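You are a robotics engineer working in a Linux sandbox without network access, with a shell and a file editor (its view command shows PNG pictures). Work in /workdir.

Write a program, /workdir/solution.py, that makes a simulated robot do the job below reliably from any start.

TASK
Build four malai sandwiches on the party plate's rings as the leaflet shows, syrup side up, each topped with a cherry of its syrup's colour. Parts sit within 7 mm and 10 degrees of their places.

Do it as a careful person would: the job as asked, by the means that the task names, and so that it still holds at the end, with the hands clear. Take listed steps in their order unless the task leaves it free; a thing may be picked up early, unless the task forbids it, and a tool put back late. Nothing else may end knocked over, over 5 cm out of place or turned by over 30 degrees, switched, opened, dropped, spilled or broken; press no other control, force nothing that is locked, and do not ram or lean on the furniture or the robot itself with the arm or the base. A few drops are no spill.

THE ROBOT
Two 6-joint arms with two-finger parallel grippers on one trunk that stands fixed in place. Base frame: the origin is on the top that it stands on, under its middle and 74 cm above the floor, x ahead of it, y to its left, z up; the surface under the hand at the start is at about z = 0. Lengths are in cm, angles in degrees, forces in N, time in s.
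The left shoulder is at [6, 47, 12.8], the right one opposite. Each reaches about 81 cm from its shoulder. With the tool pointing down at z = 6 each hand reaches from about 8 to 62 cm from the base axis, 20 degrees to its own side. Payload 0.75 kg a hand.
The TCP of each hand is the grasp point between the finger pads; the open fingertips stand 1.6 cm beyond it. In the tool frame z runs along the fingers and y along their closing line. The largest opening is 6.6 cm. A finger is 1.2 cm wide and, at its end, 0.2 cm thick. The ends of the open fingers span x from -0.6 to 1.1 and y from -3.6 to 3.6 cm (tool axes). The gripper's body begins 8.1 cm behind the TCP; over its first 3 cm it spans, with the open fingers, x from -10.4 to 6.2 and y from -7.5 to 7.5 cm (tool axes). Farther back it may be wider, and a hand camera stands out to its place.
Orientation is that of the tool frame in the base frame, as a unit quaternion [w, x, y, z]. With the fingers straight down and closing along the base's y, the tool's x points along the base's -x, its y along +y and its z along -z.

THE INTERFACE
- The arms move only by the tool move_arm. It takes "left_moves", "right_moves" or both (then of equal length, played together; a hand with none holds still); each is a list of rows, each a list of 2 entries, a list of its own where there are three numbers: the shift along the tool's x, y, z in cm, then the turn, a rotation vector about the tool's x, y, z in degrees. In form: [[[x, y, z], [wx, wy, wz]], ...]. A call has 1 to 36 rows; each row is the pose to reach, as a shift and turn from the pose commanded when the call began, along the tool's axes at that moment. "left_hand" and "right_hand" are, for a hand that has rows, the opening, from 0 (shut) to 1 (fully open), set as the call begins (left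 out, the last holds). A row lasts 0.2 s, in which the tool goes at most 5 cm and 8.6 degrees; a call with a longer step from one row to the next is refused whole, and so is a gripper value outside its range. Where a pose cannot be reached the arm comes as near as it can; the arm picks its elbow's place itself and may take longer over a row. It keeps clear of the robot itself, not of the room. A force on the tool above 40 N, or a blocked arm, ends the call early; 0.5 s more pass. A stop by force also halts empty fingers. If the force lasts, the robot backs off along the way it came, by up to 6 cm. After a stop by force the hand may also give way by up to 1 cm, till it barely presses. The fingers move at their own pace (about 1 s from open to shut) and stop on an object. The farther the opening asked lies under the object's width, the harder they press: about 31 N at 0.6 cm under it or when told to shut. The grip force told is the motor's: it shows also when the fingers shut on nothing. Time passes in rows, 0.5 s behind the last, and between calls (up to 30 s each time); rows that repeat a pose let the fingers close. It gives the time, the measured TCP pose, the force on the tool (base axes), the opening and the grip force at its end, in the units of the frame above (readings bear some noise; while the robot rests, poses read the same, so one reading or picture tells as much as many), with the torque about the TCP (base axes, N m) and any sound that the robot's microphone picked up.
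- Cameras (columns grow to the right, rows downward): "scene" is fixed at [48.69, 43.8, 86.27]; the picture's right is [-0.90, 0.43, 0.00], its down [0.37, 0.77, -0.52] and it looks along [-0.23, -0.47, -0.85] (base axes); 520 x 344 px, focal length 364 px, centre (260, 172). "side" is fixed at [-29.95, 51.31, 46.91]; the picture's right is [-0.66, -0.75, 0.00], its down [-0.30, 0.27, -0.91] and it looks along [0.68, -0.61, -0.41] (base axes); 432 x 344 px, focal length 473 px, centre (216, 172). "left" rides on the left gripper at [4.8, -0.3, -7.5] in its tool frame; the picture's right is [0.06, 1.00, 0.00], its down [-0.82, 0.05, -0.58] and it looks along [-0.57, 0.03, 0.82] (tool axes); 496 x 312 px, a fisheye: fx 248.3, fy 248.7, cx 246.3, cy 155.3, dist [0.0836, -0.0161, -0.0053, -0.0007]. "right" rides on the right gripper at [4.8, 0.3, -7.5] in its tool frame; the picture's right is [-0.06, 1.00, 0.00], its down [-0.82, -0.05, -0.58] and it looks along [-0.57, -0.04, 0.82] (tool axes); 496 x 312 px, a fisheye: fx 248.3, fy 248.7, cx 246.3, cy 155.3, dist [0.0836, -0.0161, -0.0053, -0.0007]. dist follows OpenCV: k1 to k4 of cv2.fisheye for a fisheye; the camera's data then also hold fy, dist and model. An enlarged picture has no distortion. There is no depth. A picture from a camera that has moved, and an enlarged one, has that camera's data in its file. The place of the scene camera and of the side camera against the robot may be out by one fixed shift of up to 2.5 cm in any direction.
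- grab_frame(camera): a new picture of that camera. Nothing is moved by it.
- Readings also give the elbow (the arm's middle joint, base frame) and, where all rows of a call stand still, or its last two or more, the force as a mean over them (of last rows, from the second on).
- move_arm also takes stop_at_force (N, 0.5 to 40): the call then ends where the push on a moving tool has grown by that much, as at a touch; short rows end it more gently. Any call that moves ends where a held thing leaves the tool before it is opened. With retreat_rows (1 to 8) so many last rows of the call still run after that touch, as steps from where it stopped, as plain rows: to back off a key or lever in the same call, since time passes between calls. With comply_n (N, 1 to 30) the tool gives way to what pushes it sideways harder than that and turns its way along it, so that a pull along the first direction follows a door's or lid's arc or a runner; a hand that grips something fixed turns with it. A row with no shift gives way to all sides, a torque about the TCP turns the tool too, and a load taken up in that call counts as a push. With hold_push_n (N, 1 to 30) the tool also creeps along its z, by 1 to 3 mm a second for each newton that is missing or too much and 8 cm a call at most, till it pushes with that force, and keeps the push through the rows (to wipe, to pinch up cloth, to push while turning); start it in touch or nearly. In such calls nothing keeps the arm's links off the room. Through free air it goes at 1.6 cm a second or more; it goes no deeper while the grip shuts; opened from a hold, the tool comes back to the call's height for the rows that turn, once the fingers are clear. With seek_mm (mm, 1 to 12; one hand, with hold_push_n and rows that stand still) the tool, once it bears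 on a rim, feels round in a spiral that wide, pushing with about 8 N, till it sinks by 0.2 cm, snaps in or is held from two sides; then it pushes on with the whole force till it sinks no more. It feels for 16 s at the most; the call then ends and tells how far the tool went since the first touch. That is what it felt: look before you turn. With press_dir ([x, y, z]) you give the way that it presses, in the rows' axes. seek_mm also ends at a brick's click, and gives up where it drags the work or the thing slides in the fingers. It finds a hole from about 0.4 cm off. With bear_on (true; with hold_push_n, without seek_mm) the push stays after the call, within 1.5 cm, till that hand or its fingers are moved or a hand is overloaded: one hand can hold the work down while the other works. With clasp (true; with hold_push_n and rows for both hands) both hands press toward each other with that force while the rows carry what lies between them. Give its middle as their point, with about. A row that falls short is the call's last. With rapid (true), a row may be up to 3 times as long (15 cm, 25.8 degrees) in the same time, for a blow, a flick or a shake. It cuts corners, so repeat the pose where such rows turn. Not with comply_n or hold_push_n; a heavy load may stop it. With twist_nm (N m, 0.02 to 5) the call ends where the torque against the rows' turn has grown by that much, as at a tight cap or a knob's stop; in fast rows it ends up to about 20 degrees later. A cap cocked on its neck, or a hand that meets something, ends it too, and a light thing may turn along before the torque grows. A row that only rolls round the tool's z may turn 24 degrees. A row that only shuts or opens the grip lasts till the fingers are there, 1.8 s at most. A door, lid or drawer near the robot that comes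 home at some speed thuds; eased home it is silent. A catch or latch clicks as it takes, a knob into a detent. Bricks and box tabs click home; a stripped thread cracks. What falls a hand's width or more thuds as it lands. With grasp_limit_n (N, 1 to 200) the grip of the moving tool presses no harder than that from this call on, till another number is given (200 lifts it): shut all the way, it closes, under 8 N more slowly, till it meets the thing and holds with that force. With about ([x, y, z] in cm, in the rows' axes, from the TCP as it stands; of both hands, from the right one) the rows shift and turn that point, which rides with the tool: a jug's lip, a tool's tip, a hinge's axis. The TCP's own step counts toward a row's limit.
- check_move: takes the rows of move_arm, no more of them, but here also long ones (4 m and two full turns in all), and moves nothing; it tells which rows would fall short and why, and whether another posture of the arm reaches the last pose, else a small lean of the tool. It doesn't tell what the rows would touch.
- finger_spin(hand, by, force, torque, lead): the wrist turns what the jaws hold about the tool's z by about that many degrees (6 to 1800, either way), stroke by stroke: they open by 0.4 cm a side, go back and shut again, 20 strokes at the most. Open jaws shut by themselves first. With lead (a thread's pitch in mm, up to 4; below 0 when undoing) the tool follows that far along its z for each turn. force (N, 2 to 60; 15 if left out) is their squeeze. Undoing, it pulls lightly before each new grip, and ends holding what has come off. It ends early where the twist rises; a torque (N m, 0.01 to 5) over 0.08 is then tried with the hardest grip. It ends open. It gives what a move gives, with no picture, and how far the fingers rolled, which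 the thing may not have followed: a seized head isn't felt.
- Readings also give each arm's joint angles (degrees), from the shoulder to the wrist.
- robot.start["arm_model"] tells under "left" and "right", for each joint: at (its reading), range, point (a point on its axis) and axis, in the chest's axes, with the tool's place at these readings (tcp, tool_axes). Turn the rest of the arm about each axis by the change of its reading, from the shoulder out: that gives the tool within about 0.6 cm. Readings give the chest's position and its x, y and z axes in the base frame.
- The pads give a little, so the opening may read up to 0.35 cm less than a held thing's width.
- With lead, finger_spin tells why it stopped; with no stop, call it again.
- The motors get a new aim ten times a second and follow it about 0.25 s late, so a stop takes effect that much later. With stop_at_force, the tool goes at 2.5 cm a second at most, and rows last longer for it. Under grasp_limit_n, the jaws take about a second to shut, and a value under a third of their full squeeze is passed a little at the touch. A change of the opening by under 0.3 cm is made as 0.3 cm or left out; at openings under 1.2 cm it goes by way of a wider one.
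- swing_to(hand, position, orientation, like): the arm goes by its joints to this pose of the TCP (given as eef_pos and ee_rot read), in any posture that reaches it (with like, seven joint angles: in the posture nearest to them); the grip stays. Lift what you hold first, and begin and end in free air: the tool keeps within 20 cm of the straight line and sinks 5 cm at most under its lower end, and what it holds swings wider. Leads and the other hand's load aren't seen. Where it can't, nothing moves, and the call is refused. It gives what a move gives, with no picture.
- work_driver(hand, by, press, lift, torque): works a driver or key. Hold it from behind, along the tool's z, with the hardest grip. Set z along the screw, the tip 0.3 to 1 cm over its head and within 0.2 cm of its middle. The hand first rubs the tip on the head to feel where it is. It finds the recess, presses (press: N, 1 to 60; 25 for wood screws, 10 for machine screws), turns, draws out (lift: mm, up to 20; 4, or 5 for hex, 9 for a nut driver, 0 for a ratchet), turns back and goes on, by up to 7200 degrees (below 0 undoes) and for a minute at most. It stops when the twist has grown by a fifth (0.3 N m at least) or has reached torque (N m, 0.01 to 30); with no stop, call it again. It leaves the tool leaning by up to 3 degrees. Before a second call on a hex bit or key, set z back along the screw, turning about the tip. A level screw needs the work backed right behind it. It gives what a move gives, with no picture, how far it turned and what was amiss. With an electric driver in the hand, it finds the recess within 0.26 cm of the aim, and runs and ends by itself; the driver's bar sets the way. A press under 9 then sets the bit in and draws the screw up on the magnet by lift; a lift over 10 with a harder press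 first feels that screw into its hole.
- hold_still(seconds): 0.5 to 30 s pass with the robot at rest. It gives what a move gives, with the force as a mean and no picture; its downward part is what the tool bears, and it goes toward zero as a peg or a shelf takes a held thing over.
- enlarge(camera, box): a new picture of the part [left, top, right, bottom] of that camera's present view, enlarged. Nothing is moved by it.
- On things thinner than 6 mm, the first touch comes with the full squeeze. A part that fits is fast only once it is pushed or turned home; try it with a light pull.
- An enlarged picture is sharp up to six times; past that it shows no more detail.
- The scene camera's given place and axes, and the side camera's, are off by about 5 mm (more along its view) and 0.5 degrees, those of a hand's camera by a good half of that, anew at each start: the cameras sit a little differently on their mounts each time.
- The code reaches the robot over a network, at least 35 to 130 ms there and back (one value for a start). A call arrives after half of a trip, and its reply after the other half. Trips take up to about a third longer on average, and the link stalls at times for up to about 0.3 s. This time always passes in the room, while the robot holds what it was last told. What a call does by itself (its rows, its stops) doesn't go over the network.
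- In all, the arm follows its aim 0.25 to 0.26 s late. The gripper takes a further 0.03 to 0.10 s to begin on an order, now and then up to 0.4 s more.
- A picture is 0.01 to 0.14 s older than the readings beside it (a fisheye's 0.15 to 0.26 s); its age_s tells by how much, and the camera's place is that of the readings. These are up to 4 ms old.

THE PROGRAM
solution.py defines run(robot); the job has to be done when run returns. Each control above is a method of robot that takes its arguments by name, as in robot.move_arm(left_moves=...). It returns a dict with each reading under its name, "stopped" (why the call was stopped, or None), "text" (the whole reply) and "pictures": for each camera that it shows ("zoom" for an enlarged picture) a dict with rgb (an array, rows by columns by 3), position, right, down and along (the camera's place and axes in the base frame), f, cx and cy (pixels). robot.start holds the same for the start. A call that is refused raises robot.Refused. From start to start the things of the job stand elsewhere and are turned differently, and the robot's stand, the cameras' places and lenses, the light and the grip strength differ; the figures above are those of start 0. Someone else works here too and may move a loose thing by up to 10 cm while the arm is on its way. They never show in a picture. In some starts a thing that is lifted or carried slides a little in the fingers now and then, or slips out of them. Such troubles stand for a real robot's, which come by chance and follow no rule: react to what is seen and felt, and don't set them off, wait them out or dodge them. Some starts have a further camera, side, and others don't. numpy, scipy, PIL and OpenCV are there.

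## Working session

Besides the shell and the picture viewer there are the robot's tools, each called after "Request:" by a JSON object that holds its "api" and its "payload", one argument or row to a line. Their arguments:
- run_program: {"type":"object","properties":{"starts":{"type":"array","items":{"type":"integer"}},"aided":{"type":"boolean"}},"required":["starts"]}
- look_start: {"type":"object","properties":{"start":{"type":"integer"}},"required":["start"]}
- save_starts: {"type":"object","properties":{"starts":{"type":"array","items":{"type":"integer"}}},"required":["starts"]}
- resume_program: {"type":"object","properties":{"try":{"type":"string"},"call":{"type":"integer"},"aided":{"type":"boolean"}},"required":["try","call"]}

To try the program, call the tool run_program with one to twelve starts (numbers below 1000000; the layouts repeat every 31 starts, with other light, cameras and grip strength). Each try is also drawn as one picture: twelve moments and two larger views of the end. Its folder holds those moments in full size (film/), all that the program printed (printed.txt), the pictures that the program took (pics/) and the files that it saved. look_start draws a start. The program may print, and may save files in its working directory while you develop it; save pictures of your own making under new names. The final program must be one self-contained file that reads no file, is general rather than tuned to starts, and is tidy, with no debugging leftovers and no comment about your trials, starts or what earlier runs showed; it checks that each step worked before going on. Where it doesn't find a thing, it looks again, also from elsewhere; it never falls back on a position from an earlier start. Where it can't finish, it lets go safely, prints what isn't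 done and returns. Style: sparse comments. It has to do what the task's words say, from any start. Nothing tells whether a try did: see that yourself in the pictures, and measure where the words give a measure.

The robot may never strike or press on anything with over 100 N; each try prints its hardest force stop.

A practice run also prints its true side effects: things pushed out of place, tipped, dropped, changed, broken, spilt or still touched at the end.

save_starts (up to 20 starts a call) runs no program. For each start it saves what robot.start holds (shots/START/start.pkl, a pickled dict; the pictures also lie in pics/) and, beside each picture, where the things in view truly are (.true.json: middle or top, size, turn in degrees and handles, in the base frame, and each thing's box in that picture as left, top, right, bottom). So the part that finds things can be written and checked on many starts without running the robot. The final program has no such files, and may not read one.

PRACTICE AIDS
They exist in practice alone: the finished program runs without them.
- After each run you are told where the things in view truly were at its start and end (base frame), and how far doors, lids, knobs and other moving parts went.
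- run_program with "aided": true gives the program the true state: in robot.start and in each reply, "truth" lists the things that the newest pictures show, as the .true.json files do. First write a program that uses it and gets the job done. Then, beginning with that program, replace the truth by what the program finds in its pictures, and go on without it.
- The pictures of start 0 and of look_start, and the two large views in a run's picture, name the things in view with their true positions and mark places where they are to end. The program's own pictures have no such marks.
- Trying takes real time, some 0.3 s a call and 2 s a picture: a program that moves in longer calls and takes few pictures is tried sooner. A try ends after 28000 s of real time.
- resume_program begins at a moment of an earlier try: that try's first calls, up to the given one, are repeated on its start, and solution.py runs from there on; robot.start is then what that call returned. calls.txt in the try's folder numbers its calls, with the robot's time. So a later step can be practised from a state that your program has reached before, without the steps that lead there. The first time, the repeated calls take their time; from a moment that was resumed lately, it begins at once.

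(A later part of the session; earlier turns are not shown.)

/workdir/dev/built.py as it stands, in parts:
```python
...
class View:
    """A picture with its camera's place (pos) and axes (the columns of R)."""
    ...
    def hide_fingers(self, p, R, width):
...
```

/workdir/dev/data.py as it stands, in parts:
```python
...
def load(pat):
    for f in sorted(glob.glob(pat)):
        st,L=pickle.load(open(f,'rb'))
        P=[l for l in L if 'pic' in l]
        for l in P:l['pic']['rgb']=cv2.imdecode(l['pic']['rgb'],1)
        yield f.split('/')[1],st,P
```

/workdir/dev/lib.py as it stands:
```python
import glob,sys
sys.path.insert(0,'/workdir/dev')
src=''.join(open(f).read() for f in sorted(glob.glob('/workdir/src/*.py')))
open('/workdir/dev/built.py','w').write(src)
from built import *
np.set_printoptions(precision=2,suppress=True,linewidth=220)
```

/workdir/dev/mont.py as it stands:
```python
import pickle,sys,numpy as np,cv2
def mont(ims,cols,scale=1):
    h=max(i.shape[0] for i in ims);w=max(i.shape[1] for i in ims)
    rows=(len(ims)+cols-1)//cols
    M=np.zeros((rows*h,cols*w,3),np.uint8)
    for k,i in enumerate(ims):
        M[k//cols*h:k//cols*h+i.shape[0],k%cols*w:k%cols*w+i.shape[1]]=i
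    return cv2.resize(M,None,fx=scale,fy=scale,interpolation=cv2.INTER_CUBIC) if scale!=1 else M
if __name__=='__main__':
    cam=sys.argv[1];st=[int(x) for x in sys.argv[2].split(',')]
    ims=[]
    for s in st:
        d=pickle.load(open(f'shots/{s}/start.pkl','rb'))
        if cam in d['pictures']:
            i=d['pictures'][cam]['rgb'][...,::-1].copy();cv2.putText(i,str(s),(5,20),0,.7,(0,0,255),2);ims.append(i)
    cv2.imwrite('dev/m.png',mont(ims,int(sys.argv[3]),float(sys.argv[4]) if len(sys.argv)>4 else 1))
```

Request:
{"api": "run_program", "payload": {
  "starts": [0]
}}

```text
start 0: the program ran to its end; ended at 878 s after 440 calls; force stops 0; side effects: none; picture: runs/008_start0/film.png
truly, at the start (base frame, cm): party plate middle [31.4, -8.2, 0.9], turned -3.0 degrees; red syrup round middle [25.7, 28.8, 1.0], turned -90.0 degrees; malai cheese disc middle [24.3, -35.9, 0.9], turned -101.0 degrees; small white bread round middle [42.7, 28.8, 1.0], turned -90.0 degrees; red candied cherry middle [29.2, 13.2, 1.2], turned -90.0 degrees; green syrup round middle [34.2, 28.8, 1.0], turned -90.0 degrees; malai cheese disc middle [34.2, -42.8, 0.9], turned -90.0 degrees; small white bread round middle [42.7, 20.2, 1.0], turned -90.0 degrees; green candied cherry middle [38.2, 13.2, 1.2], turned -90.0 degrees; red syrup round middle [34.2, 20.2, 1.0], turned -90.0 degrees; malai cheese disc middle [34.2, -34.2, 0.9], turned -90.0 degrees; small white bread round middle [42.7, -42.8, 1.0], turned -90.0 degrees; red candied cherry middle [38.2, -27.2, 1.2], turned -90.0 degrees; green syrup round middle [25.7, 20.2, 1.0], turned -90.0 degrees; malai cheese disc middle [14.2, -30.5, 0.5], turned -55.0 degrees; small white bread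 round middle [42.7, -34.2, 1.0], turned -90.0 degrees
truly, at the end (base frame, cm): party plate middle [31.8, -8.1, 0.9], turned -3.0 degrees; red syrup round middle [36.5, -3.7, 1.1], turned -107.0 degrees; malai cheese disc middle [36.9, -3.7, 2.1], turned -77.0 degrees; small white bread round middle [42.7, 28.8, 1.0], turned -90.0 degrees; red candied cherry middle [29.2, 13.2, 1.2], turned -90.0 degrees; green syrup round middle [27.3, -3.1, 1.1], turned -124.0 degrees; malai cheese disc middle [27.1, -12.8, 2.1], turned -39.0 degrees; small white bread round middle [42.7, 20.2, 1.0], turned -90.0 degrees; green candied cherry middle [38.2, 13.2, 1.2], turned -90.0 degrees; red syrup round middle [27.0, -12.7, 1.1], turned -73.0 degrees; malai cheese disc middle [27.6, -3.4, 2.1], turned -50.0 degrees; small white bread round middle [42.7, -42.8, 1.0], turned -90.0 degrees; red candied cherry middle [38.2, -27.2, 1.2], turned -90.0 degrees; green syrup round middle [36.3, -13.3, 1.1], turned -116.0 degrees; malai cheese disc middle [14.2, -30.5, 0.5], turned -55.0 degrees; small white bread round middle [42.7, -34.2, 1.0], turned -90.0 degrees
tion.py", line 895, in run
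    self.survey(arm)
    ~~~~~~~~~~~^^^^^
  File "solution.py", line 865, in survey
    self.travel(arm, np.array([x, y * arm.side, z], float), np.radians(heading * arm.side), np.radians(tilt), FULL_OPEN)
    ~~~~~~~~~~~^^^^^^^^^^^^^^^^^^^^^^^^^^^^^^^^^^^^^^^^^^^^^^^^^^^^^^^^^^^^^^^^^^^^^^^^^^^^^^^^^^^^^^^^^^^^^^^^^^^^^^^^^
  File "solution.py", line 676, in travel
    arm.go(p, heading, tilt, opening)
    ~~~~~~^^^^^^^^^^^^^^^^^^^^^^^^^^^
  File "solution.py", line 560, in go
    raise Blocked("the hand does not arrive")
<run_path>.Blocked: the hand does not arrive

views 174 moves 9 blocked 0
```

```bash
cd /workdir; cat runs/008_start0/log.txt | cut -c1-260 | head -120; wc -l src/*
```

```text
[1]    go left [26. 34. 14.] left [-0.05  0.08 -0.52] 
[2]    go right [ 26. -34.  14.] left [-0.06 -0.03 -0.26] 
[2]    go right [ 34. -38.  20.] left [ 0.   -0.06 -0.51] 
[6]    go right [ 34. -22.  20.] left [-0.03  0.05 -0.35] 
[7]    go right [ 25.84 -15.87  12.  ] left [-0.28  0.02 -0.02] 
[10] calibrated right [ 1.12  0.21 -0.26 -2.66  1.41  0.21] [-0.07 30.71 -8.24 -0.04] [-0.18  0.17  0.34] 5
[10]    go left [34. 38. 20.] left [-0.03 -0.16 -0.43] 
[11]    go left [24. 38. 20.] left [ 0.2  -0.04 -0.3 ] 
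[12]    go left [18. 32. 18.] left [-0.06  0.16 -0.2 ] 
[13]    go left [24. 22. 22.] left [ 0.02 -0.05 -0.32] 
[14]    go left [34. 22. 20.] left [ 0.03 -0.01 -0.37] 
[15]    go left [27.12 -0.13 12.  ] left [-0.01  0.26 -0.53] 
[16]    go left [26.71  0.79 14.  ] left [ 0.08 -0.04 -0.29] 
[17]    go left [27.53 -1.04 10.  ] left [-0.05  0.23 -0.76] 
[17]    go left [27.53 -1.04 10.  ] left [ 0.04 -0.26  0.24] 
[18] calibrated left [ 1.63  0.36  0.16 -4.92  0.77 -2.32] [-0.05 30.98 -8.03 -0.05] [ 0.44  0.26 -0.63] 5
[18] parts [('cheese', 33.7, -42.9, 0.4), ('bread', 42.2, -34.2, 0.4), ('bread', 42.3, -42.6, 0.4), ('red cherry', 37.8, -27.3, 0.4), ('cheese', 23.8, -36.0, 0.4), ('cheese', 33.5, -34.2, 0.4), ('green cherry', 28.6, -27.4, 0.4), ('green', 33.8, 29.2, 0.4), ('
[18] MOVE left green [25.26 20.47  0.4 ] to 1 True
[18]    go left [22.44 21.44  8.28] left [-0.08 -0.19 -0.33] 
[19]   hover left [-19.07  25.  ] ('green', array([25.34, 20.22,  0.29]))
[19]    go left [25.12 20.29  4.68] left [ 0.15 -0.25  0.3 ] 
[20]   low [-19.22  25.  ] crowd 0.00 [25.29 20.25  0.32] [-0.05  0.03  0.03] 0.92
[20]   grip [ 0.05 -0.02  0.02] 4.88 2.6
[20]    go left [24.92 20.26  5.41] left [ 0.17 -0.26  0.08] 
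[20]    go left [ 35.33 -12.54   5.41] left [ 0.21 -0.12  0.32] 
[21]   carry [-63.8] slid [-0.19  0.02  0.38] 0.67 plate True [-0.12 -0.08  0.01]
[21]   down [ 0.02 -0.01  0.1 ] 4.91
[21]    go left [ 34.06 -10.27   8.39] left [ 0.07 -0.17  0.29] 
[22]   check green 1 [-0.19  0.37 -0.01] 0.91 True
[22] MOVE right green [ 35.18 -12.5    0.51] to 1 True
[22]    go right [ 34.51 -13.3    8.8 ] left [-0.09  0.01 -0.23] 
[23]   hover right [49.79 10.  ] ('green', array([ 34.99, -12.75,   0.46]))
[23]    go right [ 35.06 -12.7    4.74] left [-0.25  0.09 -0.24] 
[24]   low [29.78 10.  ] crowd 0.82 [ 34.99 -12.75   0.41] [ 0.   -0.01 -0.04] 0.94
[24]   grip [-0.03  0.07 -0.12] 4.8 3.3
[25]   carry [49.3] slid [-0.05  0.01  0.18] 0.47 plate True [ 0.02 -0.02  0.03]
[25]   down [-0.13  0.07 -0.16] 4.77
[26]   check green 1 [ 0.03 -0.19  0.  ] 0.88 True
[26] MOVE left red [33.83 20.16  0.4 ] to 3 True
[26]    go left [32.99 22.35  8.48] left [ 0.21 -0.13  0.29] 
[27]   hover left [-69.01  20.  ] ('red', array([33.83, 20.41,  0.18]))
[27]    go left [33.78 20.53  4.55] left [ 0.03 -0.24  0.14] 
[28]   low [-68.74  20.  ] crowd 0.00 [33.84 20.38  0.2 ] [ 0.02 -0.02  0.02] 0.97
[28]   grip [ 0.02 -0.15  0.08] 4.73 3.7
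[29]   carry [-71.68] slid [-0.08  0.06  0.17] 0.52 plate True [0.17 0.31 0.06]
[29]    go left [ 25.82 -12.13   2.52] left [ 0.18 -0.05  0.18] touch
[29]   down [ 0.18 -0.05  0.18] 4.73
[30]   check red 3 [-0.46  0.22 -0.01] 0.97 True
[30] MOVE left red [25.38 28.94  0.33] to 0 True
[31]   hover left [-43.03  10.  ] ('red', array([25.37, 28.99,  0.36]))
[32]   low [-42.97  10.  ] crowd 0.00 [25.35 28.94  0.35] [-0.02 -0.05 -0.01] 0.94
[32]   grip [-0.12 -0.02  0.  ] 4.88 2.9
[32]    go left [36.19 -3.72  5.28] left [0.11 0.07 0.23] 
[33]   carry [-59.27] slid [-0.07 -0.02  0.22] 0.59 plate True [-0.04  0.08 -0.12]
[33]    go left [36.12 -3.54  2.39] left [0.2  0.21 0.11] touch
[33]   down [0.2  0.21 0.11] 4.86
[33]    go left [35.56 -2.64  8.74] left [0.14 0.16 0.17] 
[34]   check red 0 [-0.21 -0.06  0.01] 0.94 True
[34] MOVE right red [ 25.79 -12.3    0.59] to 3 True
[35]   hover right [60.33 10.  ] ('red', array([ 25.77, -12.43,   0.51]))
[36]   low [40.26 10.  ] crowd 0.78 [ 25.73 -12.4    0.46] [-0.05  0.04 -0.05] 0.94
[36]   grip [-0.18  0.06 -0.  ] 4.86 3.4
[37]   carry [59.43] slid [-0.11 -0.08  0.23] 0.52 plate True [ 0.05 -0.01  0.03]
[37]   down [-0.19  0.03 -0.09] 4.86
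[38]   check red 3 [ 0.06 -0.13  0.01] 0.78 True
[38] MOVE left green [33.77 29.21  0.4 ] to 2 True
[38]    go right [ 26. -34.  14.] left [ 0.05 -0.22 -0.12] 
[38]    go left [32.89 29.77  8.69] left [0.06 0.13 0.26] 
[39]   hover left [-32.69  10.  ] ('green', array([33.88, 28.96,  0.17]))
[40]   low [-32.95  10.  ] crowd 0.01 [33.82 29.02  0.22] [-0.06  0.06  0.04] 0.94
[40]   grip [-0.14 -0.02 -0.07] 4.84 2.4
[41]   carry [-67.63] slid [-0.12 -0.02  0.24] 0.61 plate True [0.22 0.18 0.03]
[41]   down [ 0.05  0.13 -0.09] 4.84
[42]   check green 2 [-0.08  0.08 -0.  ] 0.84 True
[42] MOVE right cheese [ 33.54 -34.16   0.4 ] to 2 True
[42]    go right [ 32.59 -34.61   8.69] left [ 0.   -0.26 -0.06] 
[43]   hover right [25. 10.] ('cheese', array([ 33.81, -34.22,   0.53]))
[44]   low [24.69 10.  ] crowd 0.00 [ 33.77 -34.23   0.49] [-0.03 -0.01 -0.03] 1.00
[44]   grip [-0.01 -0.1  -0.04] 4.93 4.2
[44]    go right [27.   -3.09  5.25] left [-0.11  0.24  0.24] 
[45]   carry [64.47] slid [ 0.01 -0.04  0.09] 0.70 plate True [-0.38 -0.17 -0.21]
[46]   carry [64.47] slid [-0.02  0.01  0.02] 0.72 plate True [-0.04  0.02  0.03]
[46]    go right [26.54 -3.26  3.42] left [-0.33  0.15  0.03] touch
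[46]   down [-0.33  0.15  0.03] 4.93
[47]   check cheese 2 [ 0.24 -0.22 -0.01] 0.77 True
[47] MOVE right cheese [ 23.84 -35.97   0.4 ] to 0 True
[48]   hover right [31.74 10.  ] ('cheese', array([ 23.87, -36.01,   0.71]))
[49]   low [31.6 10. ] crowd 0.00 [ 23.9  -36.     0.58] [ 0.03  0.02 -0.14] 1.00
[49]   grip [-0.05 -0.05  0.03] 4.93 4.3
[50]   carry [55.32] slid [ 0.   -0.02  0.09] 0.77 plate True [-0.02  0.03 -0.01]
[50]   down [-0.16  0.05 -0.11] 4.93
[51]   check cheese 0 [ 0.14 -0.06 -0.01] 0.86 False
[51] MOVE right cheese [ 33.82 -42.87   0.44] to 3 True
[52]   hover right [ 8.43 10.  ] ('cheese', array([ 33.9 , -42.81,   0.47]))
[53]   low [ 8.54 10.  ] crowd 0.00 [ 33.91 -42.83   0.46] [ 0.01 -0.03 -0.01] 1.00
[53]   grip [ 0.05 -0.07  0.05] 4.86 4.9
[54]   carry [59.85] slid [ 0.05 -0.   -0.02] 0.72 plate True [ 0.14 -0.12  0.05]
[54]   down [-0.17  0.15  0.01] 4.84
[55]   check cheese 3 [ 0.12 -0.23 -0.02] 0.88 True
[55] no move
[55]    go left [34. 38. 20.] left [-0.22 -0.03  0.2 ] 
[57]    go left [18. 32. 18.] left [-0.27  0.04  0.01] 
[65] no move
[65]    go right [ 26. -34.  14.] left [-0.07 -0.31 -0.1 ] 
[75] no move
[85] no move
[85]    go left [34. 38. 20.] left [0.22 0.14 0.14] 
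[94]    go right [ 34. -22.  20.] left [-0.06  0.14 -0.22] 
[95] no move
[100]    go right [ 34. -38.  20.] left [ 0.26 -0.07  0.03] 
[105] no move
[115] no move
[125] no move
[135] no move
[145] no move
[155] no move
[156]    go left [24. 38. 20.] left [-0.05  0.24 -0.05] 
[162]    go right [ 18. -32.  18.] left [ 0.1  -0.21  0.11] 
[163]    go right [ 24. -22.  22.] left [ 0.29 -0.09  0.03] 
[164]    go right [ 34. -22.  20.] left [-0.19  0.33 -0.11] 
   65 src/a_base.py
  170 src/b_view.py
  125 src/c_parts.py
  209 src/d_arm.py
  339 src/e_job.py
   18 src/z_dev.txt
  926 total
```

View /workdir/runs/008_start0/film.png

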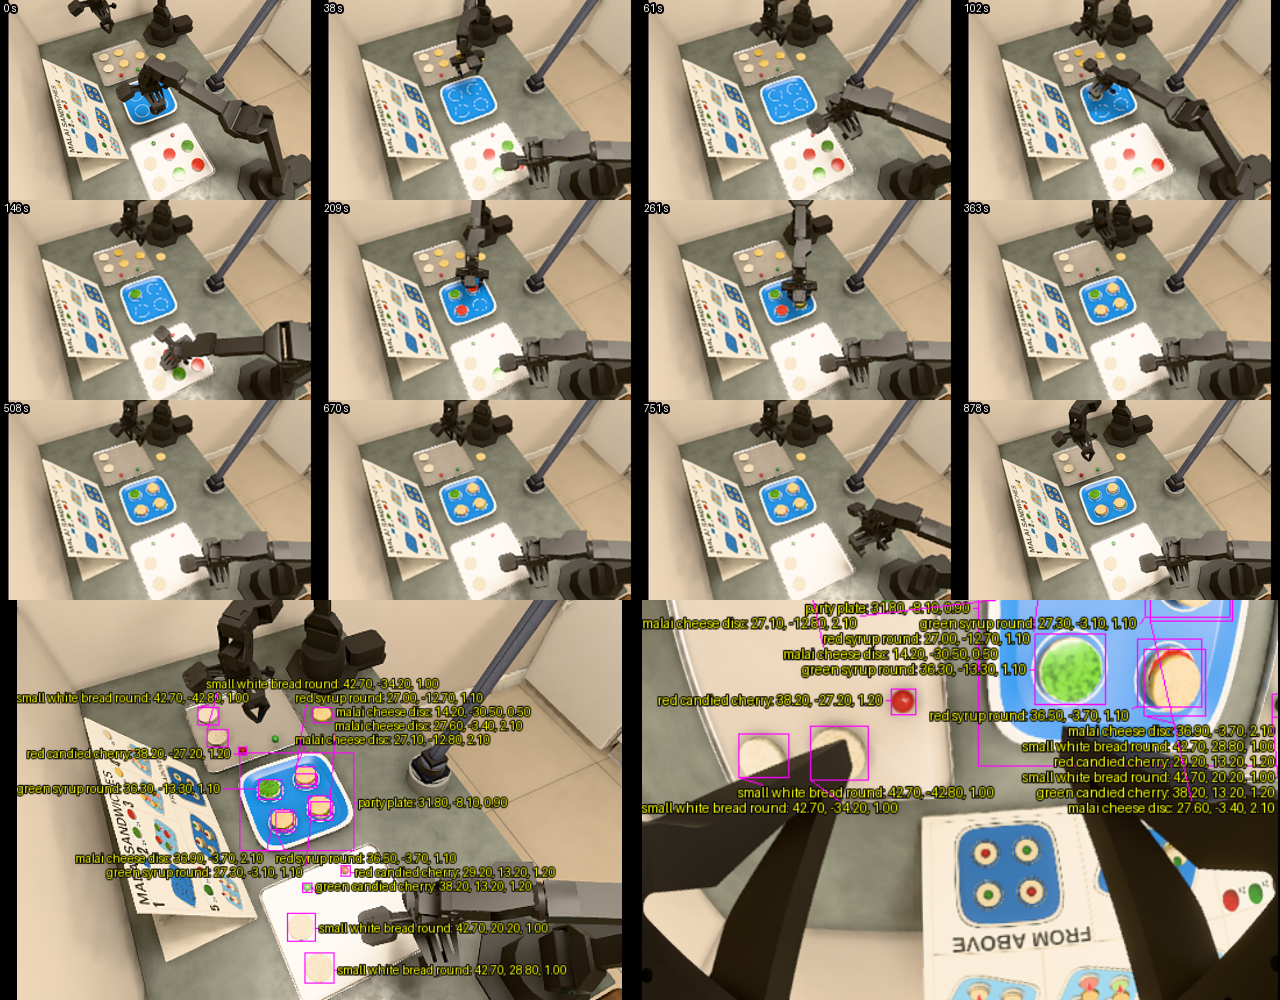

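```bash
cd /workdir; tail -22 runs/008_start0/log.txt | cut -c1-200 | head -9; cat > dev/views.py <<'E'
from lib import *
from mont import mont
import pickle
def views(run):
    out=[]
    for d in pickle.load(open(f'/workdir/runs/{run}/views.pkl','rb')):
        v=View.__new__(View);v.rgb=cv2.imdecode(d['jpg'],1).astype(np.float32);v.pos,v.R,v.f,v.c,v.k=d['pos'],d['R'],d['f'],d['c'],d['k']
        v.free=np.ones(v.rgb.shape[:2],np.float32);v.arm=d['arm'];v.width=d['width'];v.pose=d['pose']
        if v.pose is not None:v.hide_fingers(*v.pose,v.width)
        out.append(v)
    return [None]+out
if __name__=='__main__':
    V=views(sys.argv[1]);ims=[]
    for i in sys.argv[2].split(','):
        im=V[int(i)].rgb.astype(np.uint8)[...,::-1].copy();cv2.putText(im,i,(3,300),0,.6,(0,255,255),2);ims.append(im)
    cv2.imwrite('/workdir/dev/m.png',mont(ims,int(sys.argv[3]) if len(sys.argv)>3 else 3,float(sys.argv[4]) if len(sys.argv)>4 else 1))
E
python dev/views.py 008_start0 4,5,6,20,21,22,24,25,29,45,47,51; grep -n "" runs/008_start0/calls.txt | sed -n 50,58p | cut -c1-300
```

```text
[174]    go right [ 34. -22.  20.] left [ 0.63 -0.74  0.07] 
[174]    go right [ 34. -22.  20.] left [-0.63  0.73  0.22] 
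[174] Traceback (most recent call last):
  File "solution.py", line 921, in run
    _run(robot)
    ~~~~^^^^^^^
  File "solution.py", line 908, in run
    Job(robot).run()
    ~~~~~~~~~~~~~~^^
50:50 98.6 s move_arm
51:51 99.8 s move_arm
52:52 102.2 s move_arm
53:53 102.3 s grab_frame
54:54 109.0 s move_arm
55:55 112.9 s move_arm
56:56 113.0 s grab_frame
57:57 115.1 s move_arm
58:58 115.3 s grab_frame
```

View /workdir/dev/m.png

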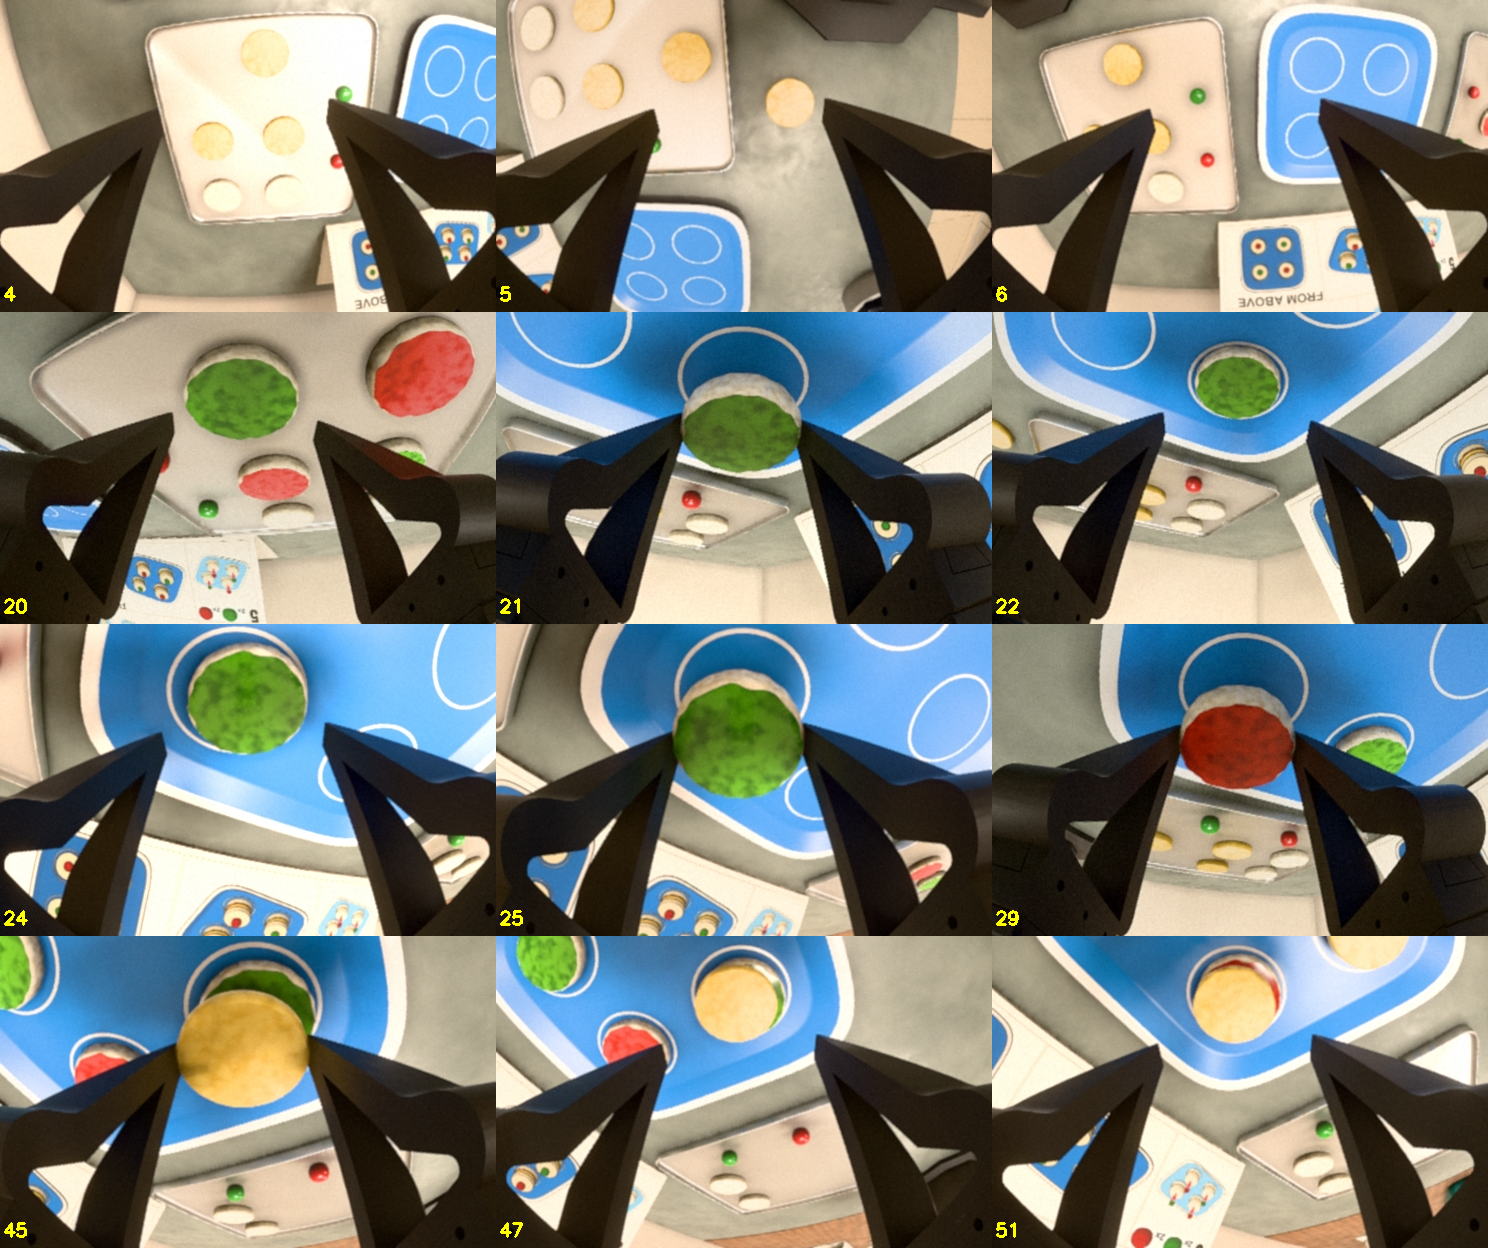

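```bash
cd /workdir && ls && ls runs dev src && wc -l src/* && cat dev/build.sh && cat src/z_dev.txt && cat src/a_base.py src/b_view.py
```

```text
dev
pics
runs
shots
solution.py
src
start0
dev:
build.sh
built.py
cam.py
collect.py
data.py
f1.py
f10.py
f11.py
f2.py
f3.py
f4.py
f5.py
f6.py
f7.py
f8.py
f9.py
kin.py
lib.py
m.png
m2.png
mont.py
plate0.py
platefits.pkl
replay.py
show.py
truths.py
views.py

runs:
003_start15
004_start0
005_start10
005_start17
005_start2
006_start31
006_start34
006_start36
006_start38
006_start41
006_start44
006_start47
006_start50
006_start52
006_start55
006_start58
006_start61
007_start16
008_start0

src:
a_base.py
b_view.py
c_parts.py
d_arm.py
e_job.py
z_dev.txt
   65 src/a_base.py
  170 src/b_view.py
  125 src/c_parts.py
  209 src/d_arm.py
  339 src/e_job.py
   18 src/z_dev.txt
  926 total
#!/bin/bash
cd /workdir
if [ "$1" = final ]; then cat src/*.py | grep -v '#D$' > solution.py; else cat src/*.py src/z_dev.txt $1 > solution.py; fi
python -c "import ast;ast.parse(open('solution.py').read())" && wc -l solution.py


import pickle, traceback
np.set_printoptions(precision=2, suppress=True, linewidth=200)
LOG, KEPT = [], []
def log(*a):
    LOG.append('[%d] ' % len(KEPT) + ' '.join(str(x) for x in a))
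def keep(arm, view):
    KEPT.append((arm.name, arm.width, arm.pose(), view))
_run = run
def run(robot):
    try:
        _run(robot)
    except Exception:
        log(traceback.format_exc()); print(traceback.format_exc()[-600:])
    open('log.txt', 'w').write('\n'.join(LOG) + '\n')
    pickle.dump([dict(arm=n, width=w, pose=p, pos=v.pos, R=v.R, f=v.f, c=v.c, k=v.k, jpg=cv2.imencode('.png', v.rgb.astype(np.uint8))[1]) for n, w, p, v in KEPT], open('views.pkl', 'wb'))
    print('views', len(KEPT), 'moves', sum('MOVE' in l for l in LOG), 'blocked', sum('blocked' in l for l in LOG))
"""Builds four malai sandwiches on the party plate, guided by the hand cameras."""
import cv2
import numpy as np
from scipy.spatial.transform import Rotation

UP = np.array([0.0, 0.0, 1.0])

# Parts, in cm: radius, height, and the (radius, height) profile of the outline that is fitted.
RADIUS = {"red": 2.7, "green": 2.7, "cheese": 2.5, "bread": 2.7, "red cherry": 1.0, "green cherry": 1.0}
HEIGHT = {"red": 1.2, "green": 1.2, "cheese": 0.9, "bread": 1.2, "red cherry": 1.6, "green cherry": 1.6}
SYRUP = [(2.55, 1.0), (2.48, 1.2)]
CHERRY = [(0.965 * np.cos(a), 0.7 + 0.965 * np.sin(a)) for a in np.linspace(-0.7, 1.2, 12)]
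PROFILE = {"red": SYRUP, "green": SYRUP, "red cherry": CHERRY, "green cherry": CHERRY,
           "cheese": [(2.38, 0.0), (2.48, 0.15), (2.48, 0.75), (2.38, 0.9)],
           "bread": [(2.5, 0.0), (2.7, 0.3), (2.7, 0.9), (2.5, 1.2)]}

# The plate in its own frame; x points away from the robot.
RINGS = np.array([[4.7, 4.7], [4.7, -4.7], [-4.7, 4.7], [-4.7, -4.7]])
RING_RADIUS, PLATE_FLOOR = 3.25, 0.5
BLUE_HALF, PLATE_HALF, RIM_HEIGHT = 10.88, 11.8, 1.62

# The leaflet's steps, for the rings far left, far right, near left and near right.
LAYERS = [["red", "green", "green", "red"], ["cheese"] * 4, ["bread"] * 4,
          ["red cherry", "green cherry", "green cherry", "red cherry"]]
LEVELS = PLATE_FLOOR + np.cumsum([0] + [HEIGHT[layer[0]] for layer in LAYERS])

# The end of a finger in the tool frame.
TIP_Z, TIP_X, FULL_OPEN = 1.6, (-0.11, 0.92), 6.6
GRIP_FORCE = 3.0


def rotm(v):
    return Rotation.from_rotvec(v).as_matrix()


def rotv(R):
    return Rotation.from_matrix(R).as_rotvec()


def from_quat(q):
    return Rotation.from_quat([q[1], q[2], q[3], q[0]]).as_matrix()


def from_axes(x, y, z):
    return Rotation.from_matrix(np.array([x, y, z], float).T).as_matrix()


def unit(v):
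    return v / (np.linalg.norm(v, axis=-1, keepdims=True) + 1e-12)


def dist(a, b):
    return float(np.hypot(a[0] - b[0], a[1] - b[1]))


def wrap(a, period=2 * np.pi):
    return (a + period / 2) % period - period / 2


def squircle(half, angle):
    c, s = np.cos(angle), np.sin(angle)
    r = half / (np.abs(c) ** 5 + np.abs(s) ** 5) ** 0.2
    return np.stack([r * c, r * s], -1)


class View:
    """A picture with its camera's place (pos) and axes (the columns of R)."""

    def __init__(self, pic):
        self.rgb = np.asarray(pic["rgb"], np.float32)
        self.pos = np.array(pic["position"], float)
        self.R = from_axes(pic["right"], pic["down"], pic["along"])
        self.f = np.array([pic["f"], pic.get("fy", pic["f"])])
        self.c = np.array([pic["cx"], pic["cy"]])
        self.k = pic.get("dist")
        self.free = np.ones(self.rgb.shape[:2], np.float32)

    def project(self, X):
        C = (X - self.pos) @ self.R
        r = np.hypot(C[..., 0], C[..., 1]) + 1e-9
        t = np.arctan2(r, C[..., 2])
        if self.k is None:
            scale = np.tan(np.minimum(t, 1.4))
        else:
            scale = t * np.polyval([*self.k[::-1], 1.0], np.minimum(t * t, 1.7))
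        return C[..., :2] * (scale / r)[..., None] * self.f + self.c

    def sample(self, X):
        """Colours at a two-dimensional array of points, and which of them are in sight."""
        uv = self.project(X).astype(np.float32)
        rgb = cv2.remap(self.rgb, uv, None, cv2.INTER_LINEAR, borderMode=cv2.BORDER_REPLICATE)
        return rgb, cv2.remap(self.free, uv, None, cv2.INTER_LINEAR) > 0.99

    def plan(self, centre, half, z, step):
        """The level plane at height z as seen from above: its points, their colours, and which are in sight."""
        g = np.arange(-half, half + 1e-6, step)
        X = np.stack(np.meshgrid(centre[0] + g, centre[1] + g, [z], indexing="ij"), -1)[:, :, 0]
        rgb, seen = self.sample(X)
        ray = X - self.pos
        return X, rgb, seen & (-ray[..., 2] > 0.42 * np.linalg.norm(ray, axis=-1))

    def hide(self, outline):
        cv2.fillPoly(self.free, [np.round(outline).astype(np.int32)], 0)
        cv2.polylines(self.free, [np.round(outline).astype(np.int32)], True, 0, 7)

    def hide_fingers(self, p, R, width):
        for side in (-1, 1):
            edge = np.array([[-1.7, 0, -6], [TIP_X[0], 0, TIP_Z], [TIP_X[1], 0, TIP_Z], [1.6, 3.6, -2.8], [2.4, 9, -5]])
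            edge[:, 1] = side * (edge[:, 1] + width / 2)
            edge = np.vstack([np.linspace(a, b, 8) for a, b in zip(edge, edge[1:])])
            uv = self.project(p + edge @ R.T)
            far = self.c[0] + side * 1000
            self.hide(np.vstack([uv, [[far, uv[-1, 1]], [far, 1000], [uv[0, 0], 1000]]]))


def find_edges(view, X, along, outward, reach, score):
    """Searches across a model outline. Gives the normals of its sight planes, the edge points and their strength."""
    N = unit(np.cross(along, X - view.pos))
    N *= np.sign((N * outward).sum(1))[:, None]
    pixel = np.linalg.norm(X - view.pos, axis=1) / view.f[0]
    steps = np.arange(-2 * reach - 16, 2 * reach + 17) / 2
    rgb, seen = view.sample(X[:, None] + N[:, None] * (pixel[:, None] * steps)[..., None])
    s = score(cv2.GaussianBlur(rgb, (9, 1), 1.5), pixel)
    s = np.where(cv2.erode(seen.astype(np.uint8), np.ones((1, 9), np.uint8)) > 0, s, 0)[:, 15:-15]
    best = s[:, 1:-1].argmax(1) + 1
    a, b, c = (s[np.arange(len(X)), best + i] for i in (-1, 0, 1))
    offset = steps[15 + best] + 0.25 * (a - c) / np.minimum(a - 2 * b + c, -1e-6)
    strength = np.where((a > 0) & (c > 0) & (b >= a) & (b >= c), b, 0)
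    return N, X + N * (pixel * np.clip(offset, -reach, reach))[:, None], strength


def rigid_step(view, X, N, found, weight, centre, prior, scale):
    """Robust shift and turn about centre that bring X onto the found edges; also misses in pixels and information."""
    gain = view.f[0] / np.linalg.norm(X - view.pos, axis=1)
    A = np.c_[N, np.cross(X - centre, N)][:, :len(prior[0])] * gain[:, None]
    b = ((found - X) * N).sum(1) * gain
    aim, stiff = prior[0], 1 / np.square(prior[1])
    x = np.zeros(len(aim))
    for s in scale * np.array([4, 2, 1.5, 1, 1]):
        w = weight / (1 + ((b - A @ x) / s) ** 2) ** 2
        info = (A.T * w) @ A
        x = np.linalg.solve(info + np.diag(stiff), (A.T * w) @ b + stiff * aim)
    return x, b - A @ x, info


def shifted(a, n):
    return np.roll(a, -n, axis=1)


def fall(a):
    return shifted(a, -2) - shifted(a, 2)


def blueness(rgb):
    return (rgb[..., 2] - rgb[..., 0]) / (rgb[..., 2] + rgb[..., 0] + 20)


def camera_shift(view):
    """How far a camera, given in the tool frame, sits off its stated place, judged by the open fingertips."""
    X, along, outward = [], [], []
    for side in (-1, 1):
        low, top = (np.array([x, side * (FULL_OPEN / 2 + 0.04), TIP_Z]) for x in TIP_X)
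        for start, way, out in ((low, top - low, [0, -side, 0]), (low, [-0.2, 0, -1.2], [0, -side, 0]),
                                (top, [0, side * 0.92, -0.8], [1, 0, 0])):
            X += [start + np.array(way) * u for u in np.linspace(0.15, 0.85, 12)]
            along += [way] * 12
            outward += [out] * 12
    X, along, outward = (np.array(a, float) for a in (X, along, outward))
    N = unit(np.cross(along, X - view.pos))
    N *= np.sign((N * outward).sum(1))[:, None]
    grid = np.mgrid[-1.2:1.21:0.08, -1.2:1.21:0.08, -0.9:0.91:0.3].reshape(3, -1).T[:, None]
    inner, outer = (np.log(view.sample(X[::3] + grid + N[::3] * d)[0].max(-1) + 20) for d in (-0.1, 0.1))
    t = grid[np.clip(outer - inner, -0.6, 0.6).sum(1).argmax(), 0]
    for reach in (4, 3, 2, 2):
        N, found, strength = find_edges(view, X + t, along, outward, reach, lambda rgb, _: -fall(rgb.sum(-1)))
        step, miss, _ = rigid_step(view, X + t, N, found, 1.0 * (strength > 20), t, (-t, np.ones(3)), 1.0)
        t = t + step
    return -t, np.mean((strength > 20) & (np.abs(miss) < 0.8))


def plate_outline():
    a, b = np.arange(48) * np.pi / 24, np.arange(160) * np.pi / 80
    radial = np.tile(np.c_[np.cos(a), np.sin(a), 0 * a], (4, 1))
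    rings = np.repeat(np.c_[RINGS, [PLATE_FLOOR] * 4], len(a), 0) + RING_RADIUS * radial
    rim = np.c_[squircle(BLUE_HALF, b), 0 * b + RIM_HEIGHT]
    along = np.vstack([np.cross(UP, radial), unit(np.roll(rim, -1, 0) - np.roll(rim, 1, 0))])
    return np.vstack([rings, rim]), along, np.arange(len(along)) < len(rings)


def fit_plate(view, centre, R, reaches):
    """Fits the rings and the rim. Gives the plate's centre, axes and their information, or None."""
    model, tangent, is_ring = plate_outline()

    def score(rgb, pixel):
        red, blue = rgb[..., 0], (blueness(rgb) > 0.13) & (rgb[..., 2] > 50)
        n = np.clip(np.round(0.3 / pixel + 3), 4, 15).astype(int)[:, None]
        i, j = np.arange(len(red))[:, None], np.arange(red.shape[1])
        a, b = np.maximum(j - n, 0), np.minimum(j + n, j[-1])
        line = (red - (red[i, a] + red[i, b]) / 2) * (blue[i, a] & blue[i, b] & (red > np.maximum(red[i, a], red[i, b]) + 8))
        rim = -fall(red) * (shifted(blue, -5) & ~shifted(blue, 5) & (shifted(red, 5) > 90))
        return np.where(is_ring[:, None], line, rim)

    start, turned = centre, np.zeros(3)
    for reach in reaches:
        X, along = centre + model @ R.T, tangent @ R.T
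        N, found, strength = find_edges(view, X, along, np.cross(along, R[:, 2]), reach, score)
        prior = (np.r_[start - centre, -turned], np.array([3, 3, 1, 0.05, 0.05, 0.3]) / max(1, reach / 4))
        x, miss, info = rigid_step(view, X, N, found, 1.0 * (strength > 12), centre, prior, max(0.8, reach / 4))
        centre, R, turned = centre + x[:3], rotm(x[3:]) @ R, turned + x[3:]
    good = (strength > 12) & (np.abs(miss) < 1)
    seen = view.sample(X[None])[1][0]
    if min(good[is_ring].sum(), good[~is_ring].sum()) < 18 or good.sum() < max(60, 0.4 * seen.sum()):
        return None
    if R[2, 2] < np.cos(0.2) or abs(centre[2]) > 3:
        return None
    return centre, R, info


def spot_plate(view):
    """Rough centre and axes of the plate, from its blue face."""
    X, rgb, seen = view.plan((30, 0), 50, 1.0, 0.5)
    face = np.where((blueness(rgb) > 0.13) & (rgb[..., 2] > 50), 1, -1).astype(np.float32) * seen
    g = np.mgrid[-14:14.1:0.5, -14:14.1:0.5]
    best = (0, None, None)
    for yaw in np.radians(np.arange(-45, 45, 5)):
        size = np.hypot(*g) / np.linalg.norm(squircle(1, np.arctan2(g[1], g[0]) - yaw), axis=-1)
        kernel = np.where(size < 7.5, 0.3, np.where(size < BLUE_HALF, 1, np.where(size < 13, -1, 0)))
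        match = cv2.filter2D(face, -1, kernel.astype(np.float32), borderType=cv2.BORDER_CONSTANT)
        match[cv2.blur(np.maximum(face, 0), (35, 35)) < 0.2] = 0
        i = np.unravel_index(match.argmax(), match.shape)
        if match[i] > best[0]:
            best = (match[i], X[i] - UP, rotm(UP * yaw))
    return best[1:] if best[0] > 300 else None
```

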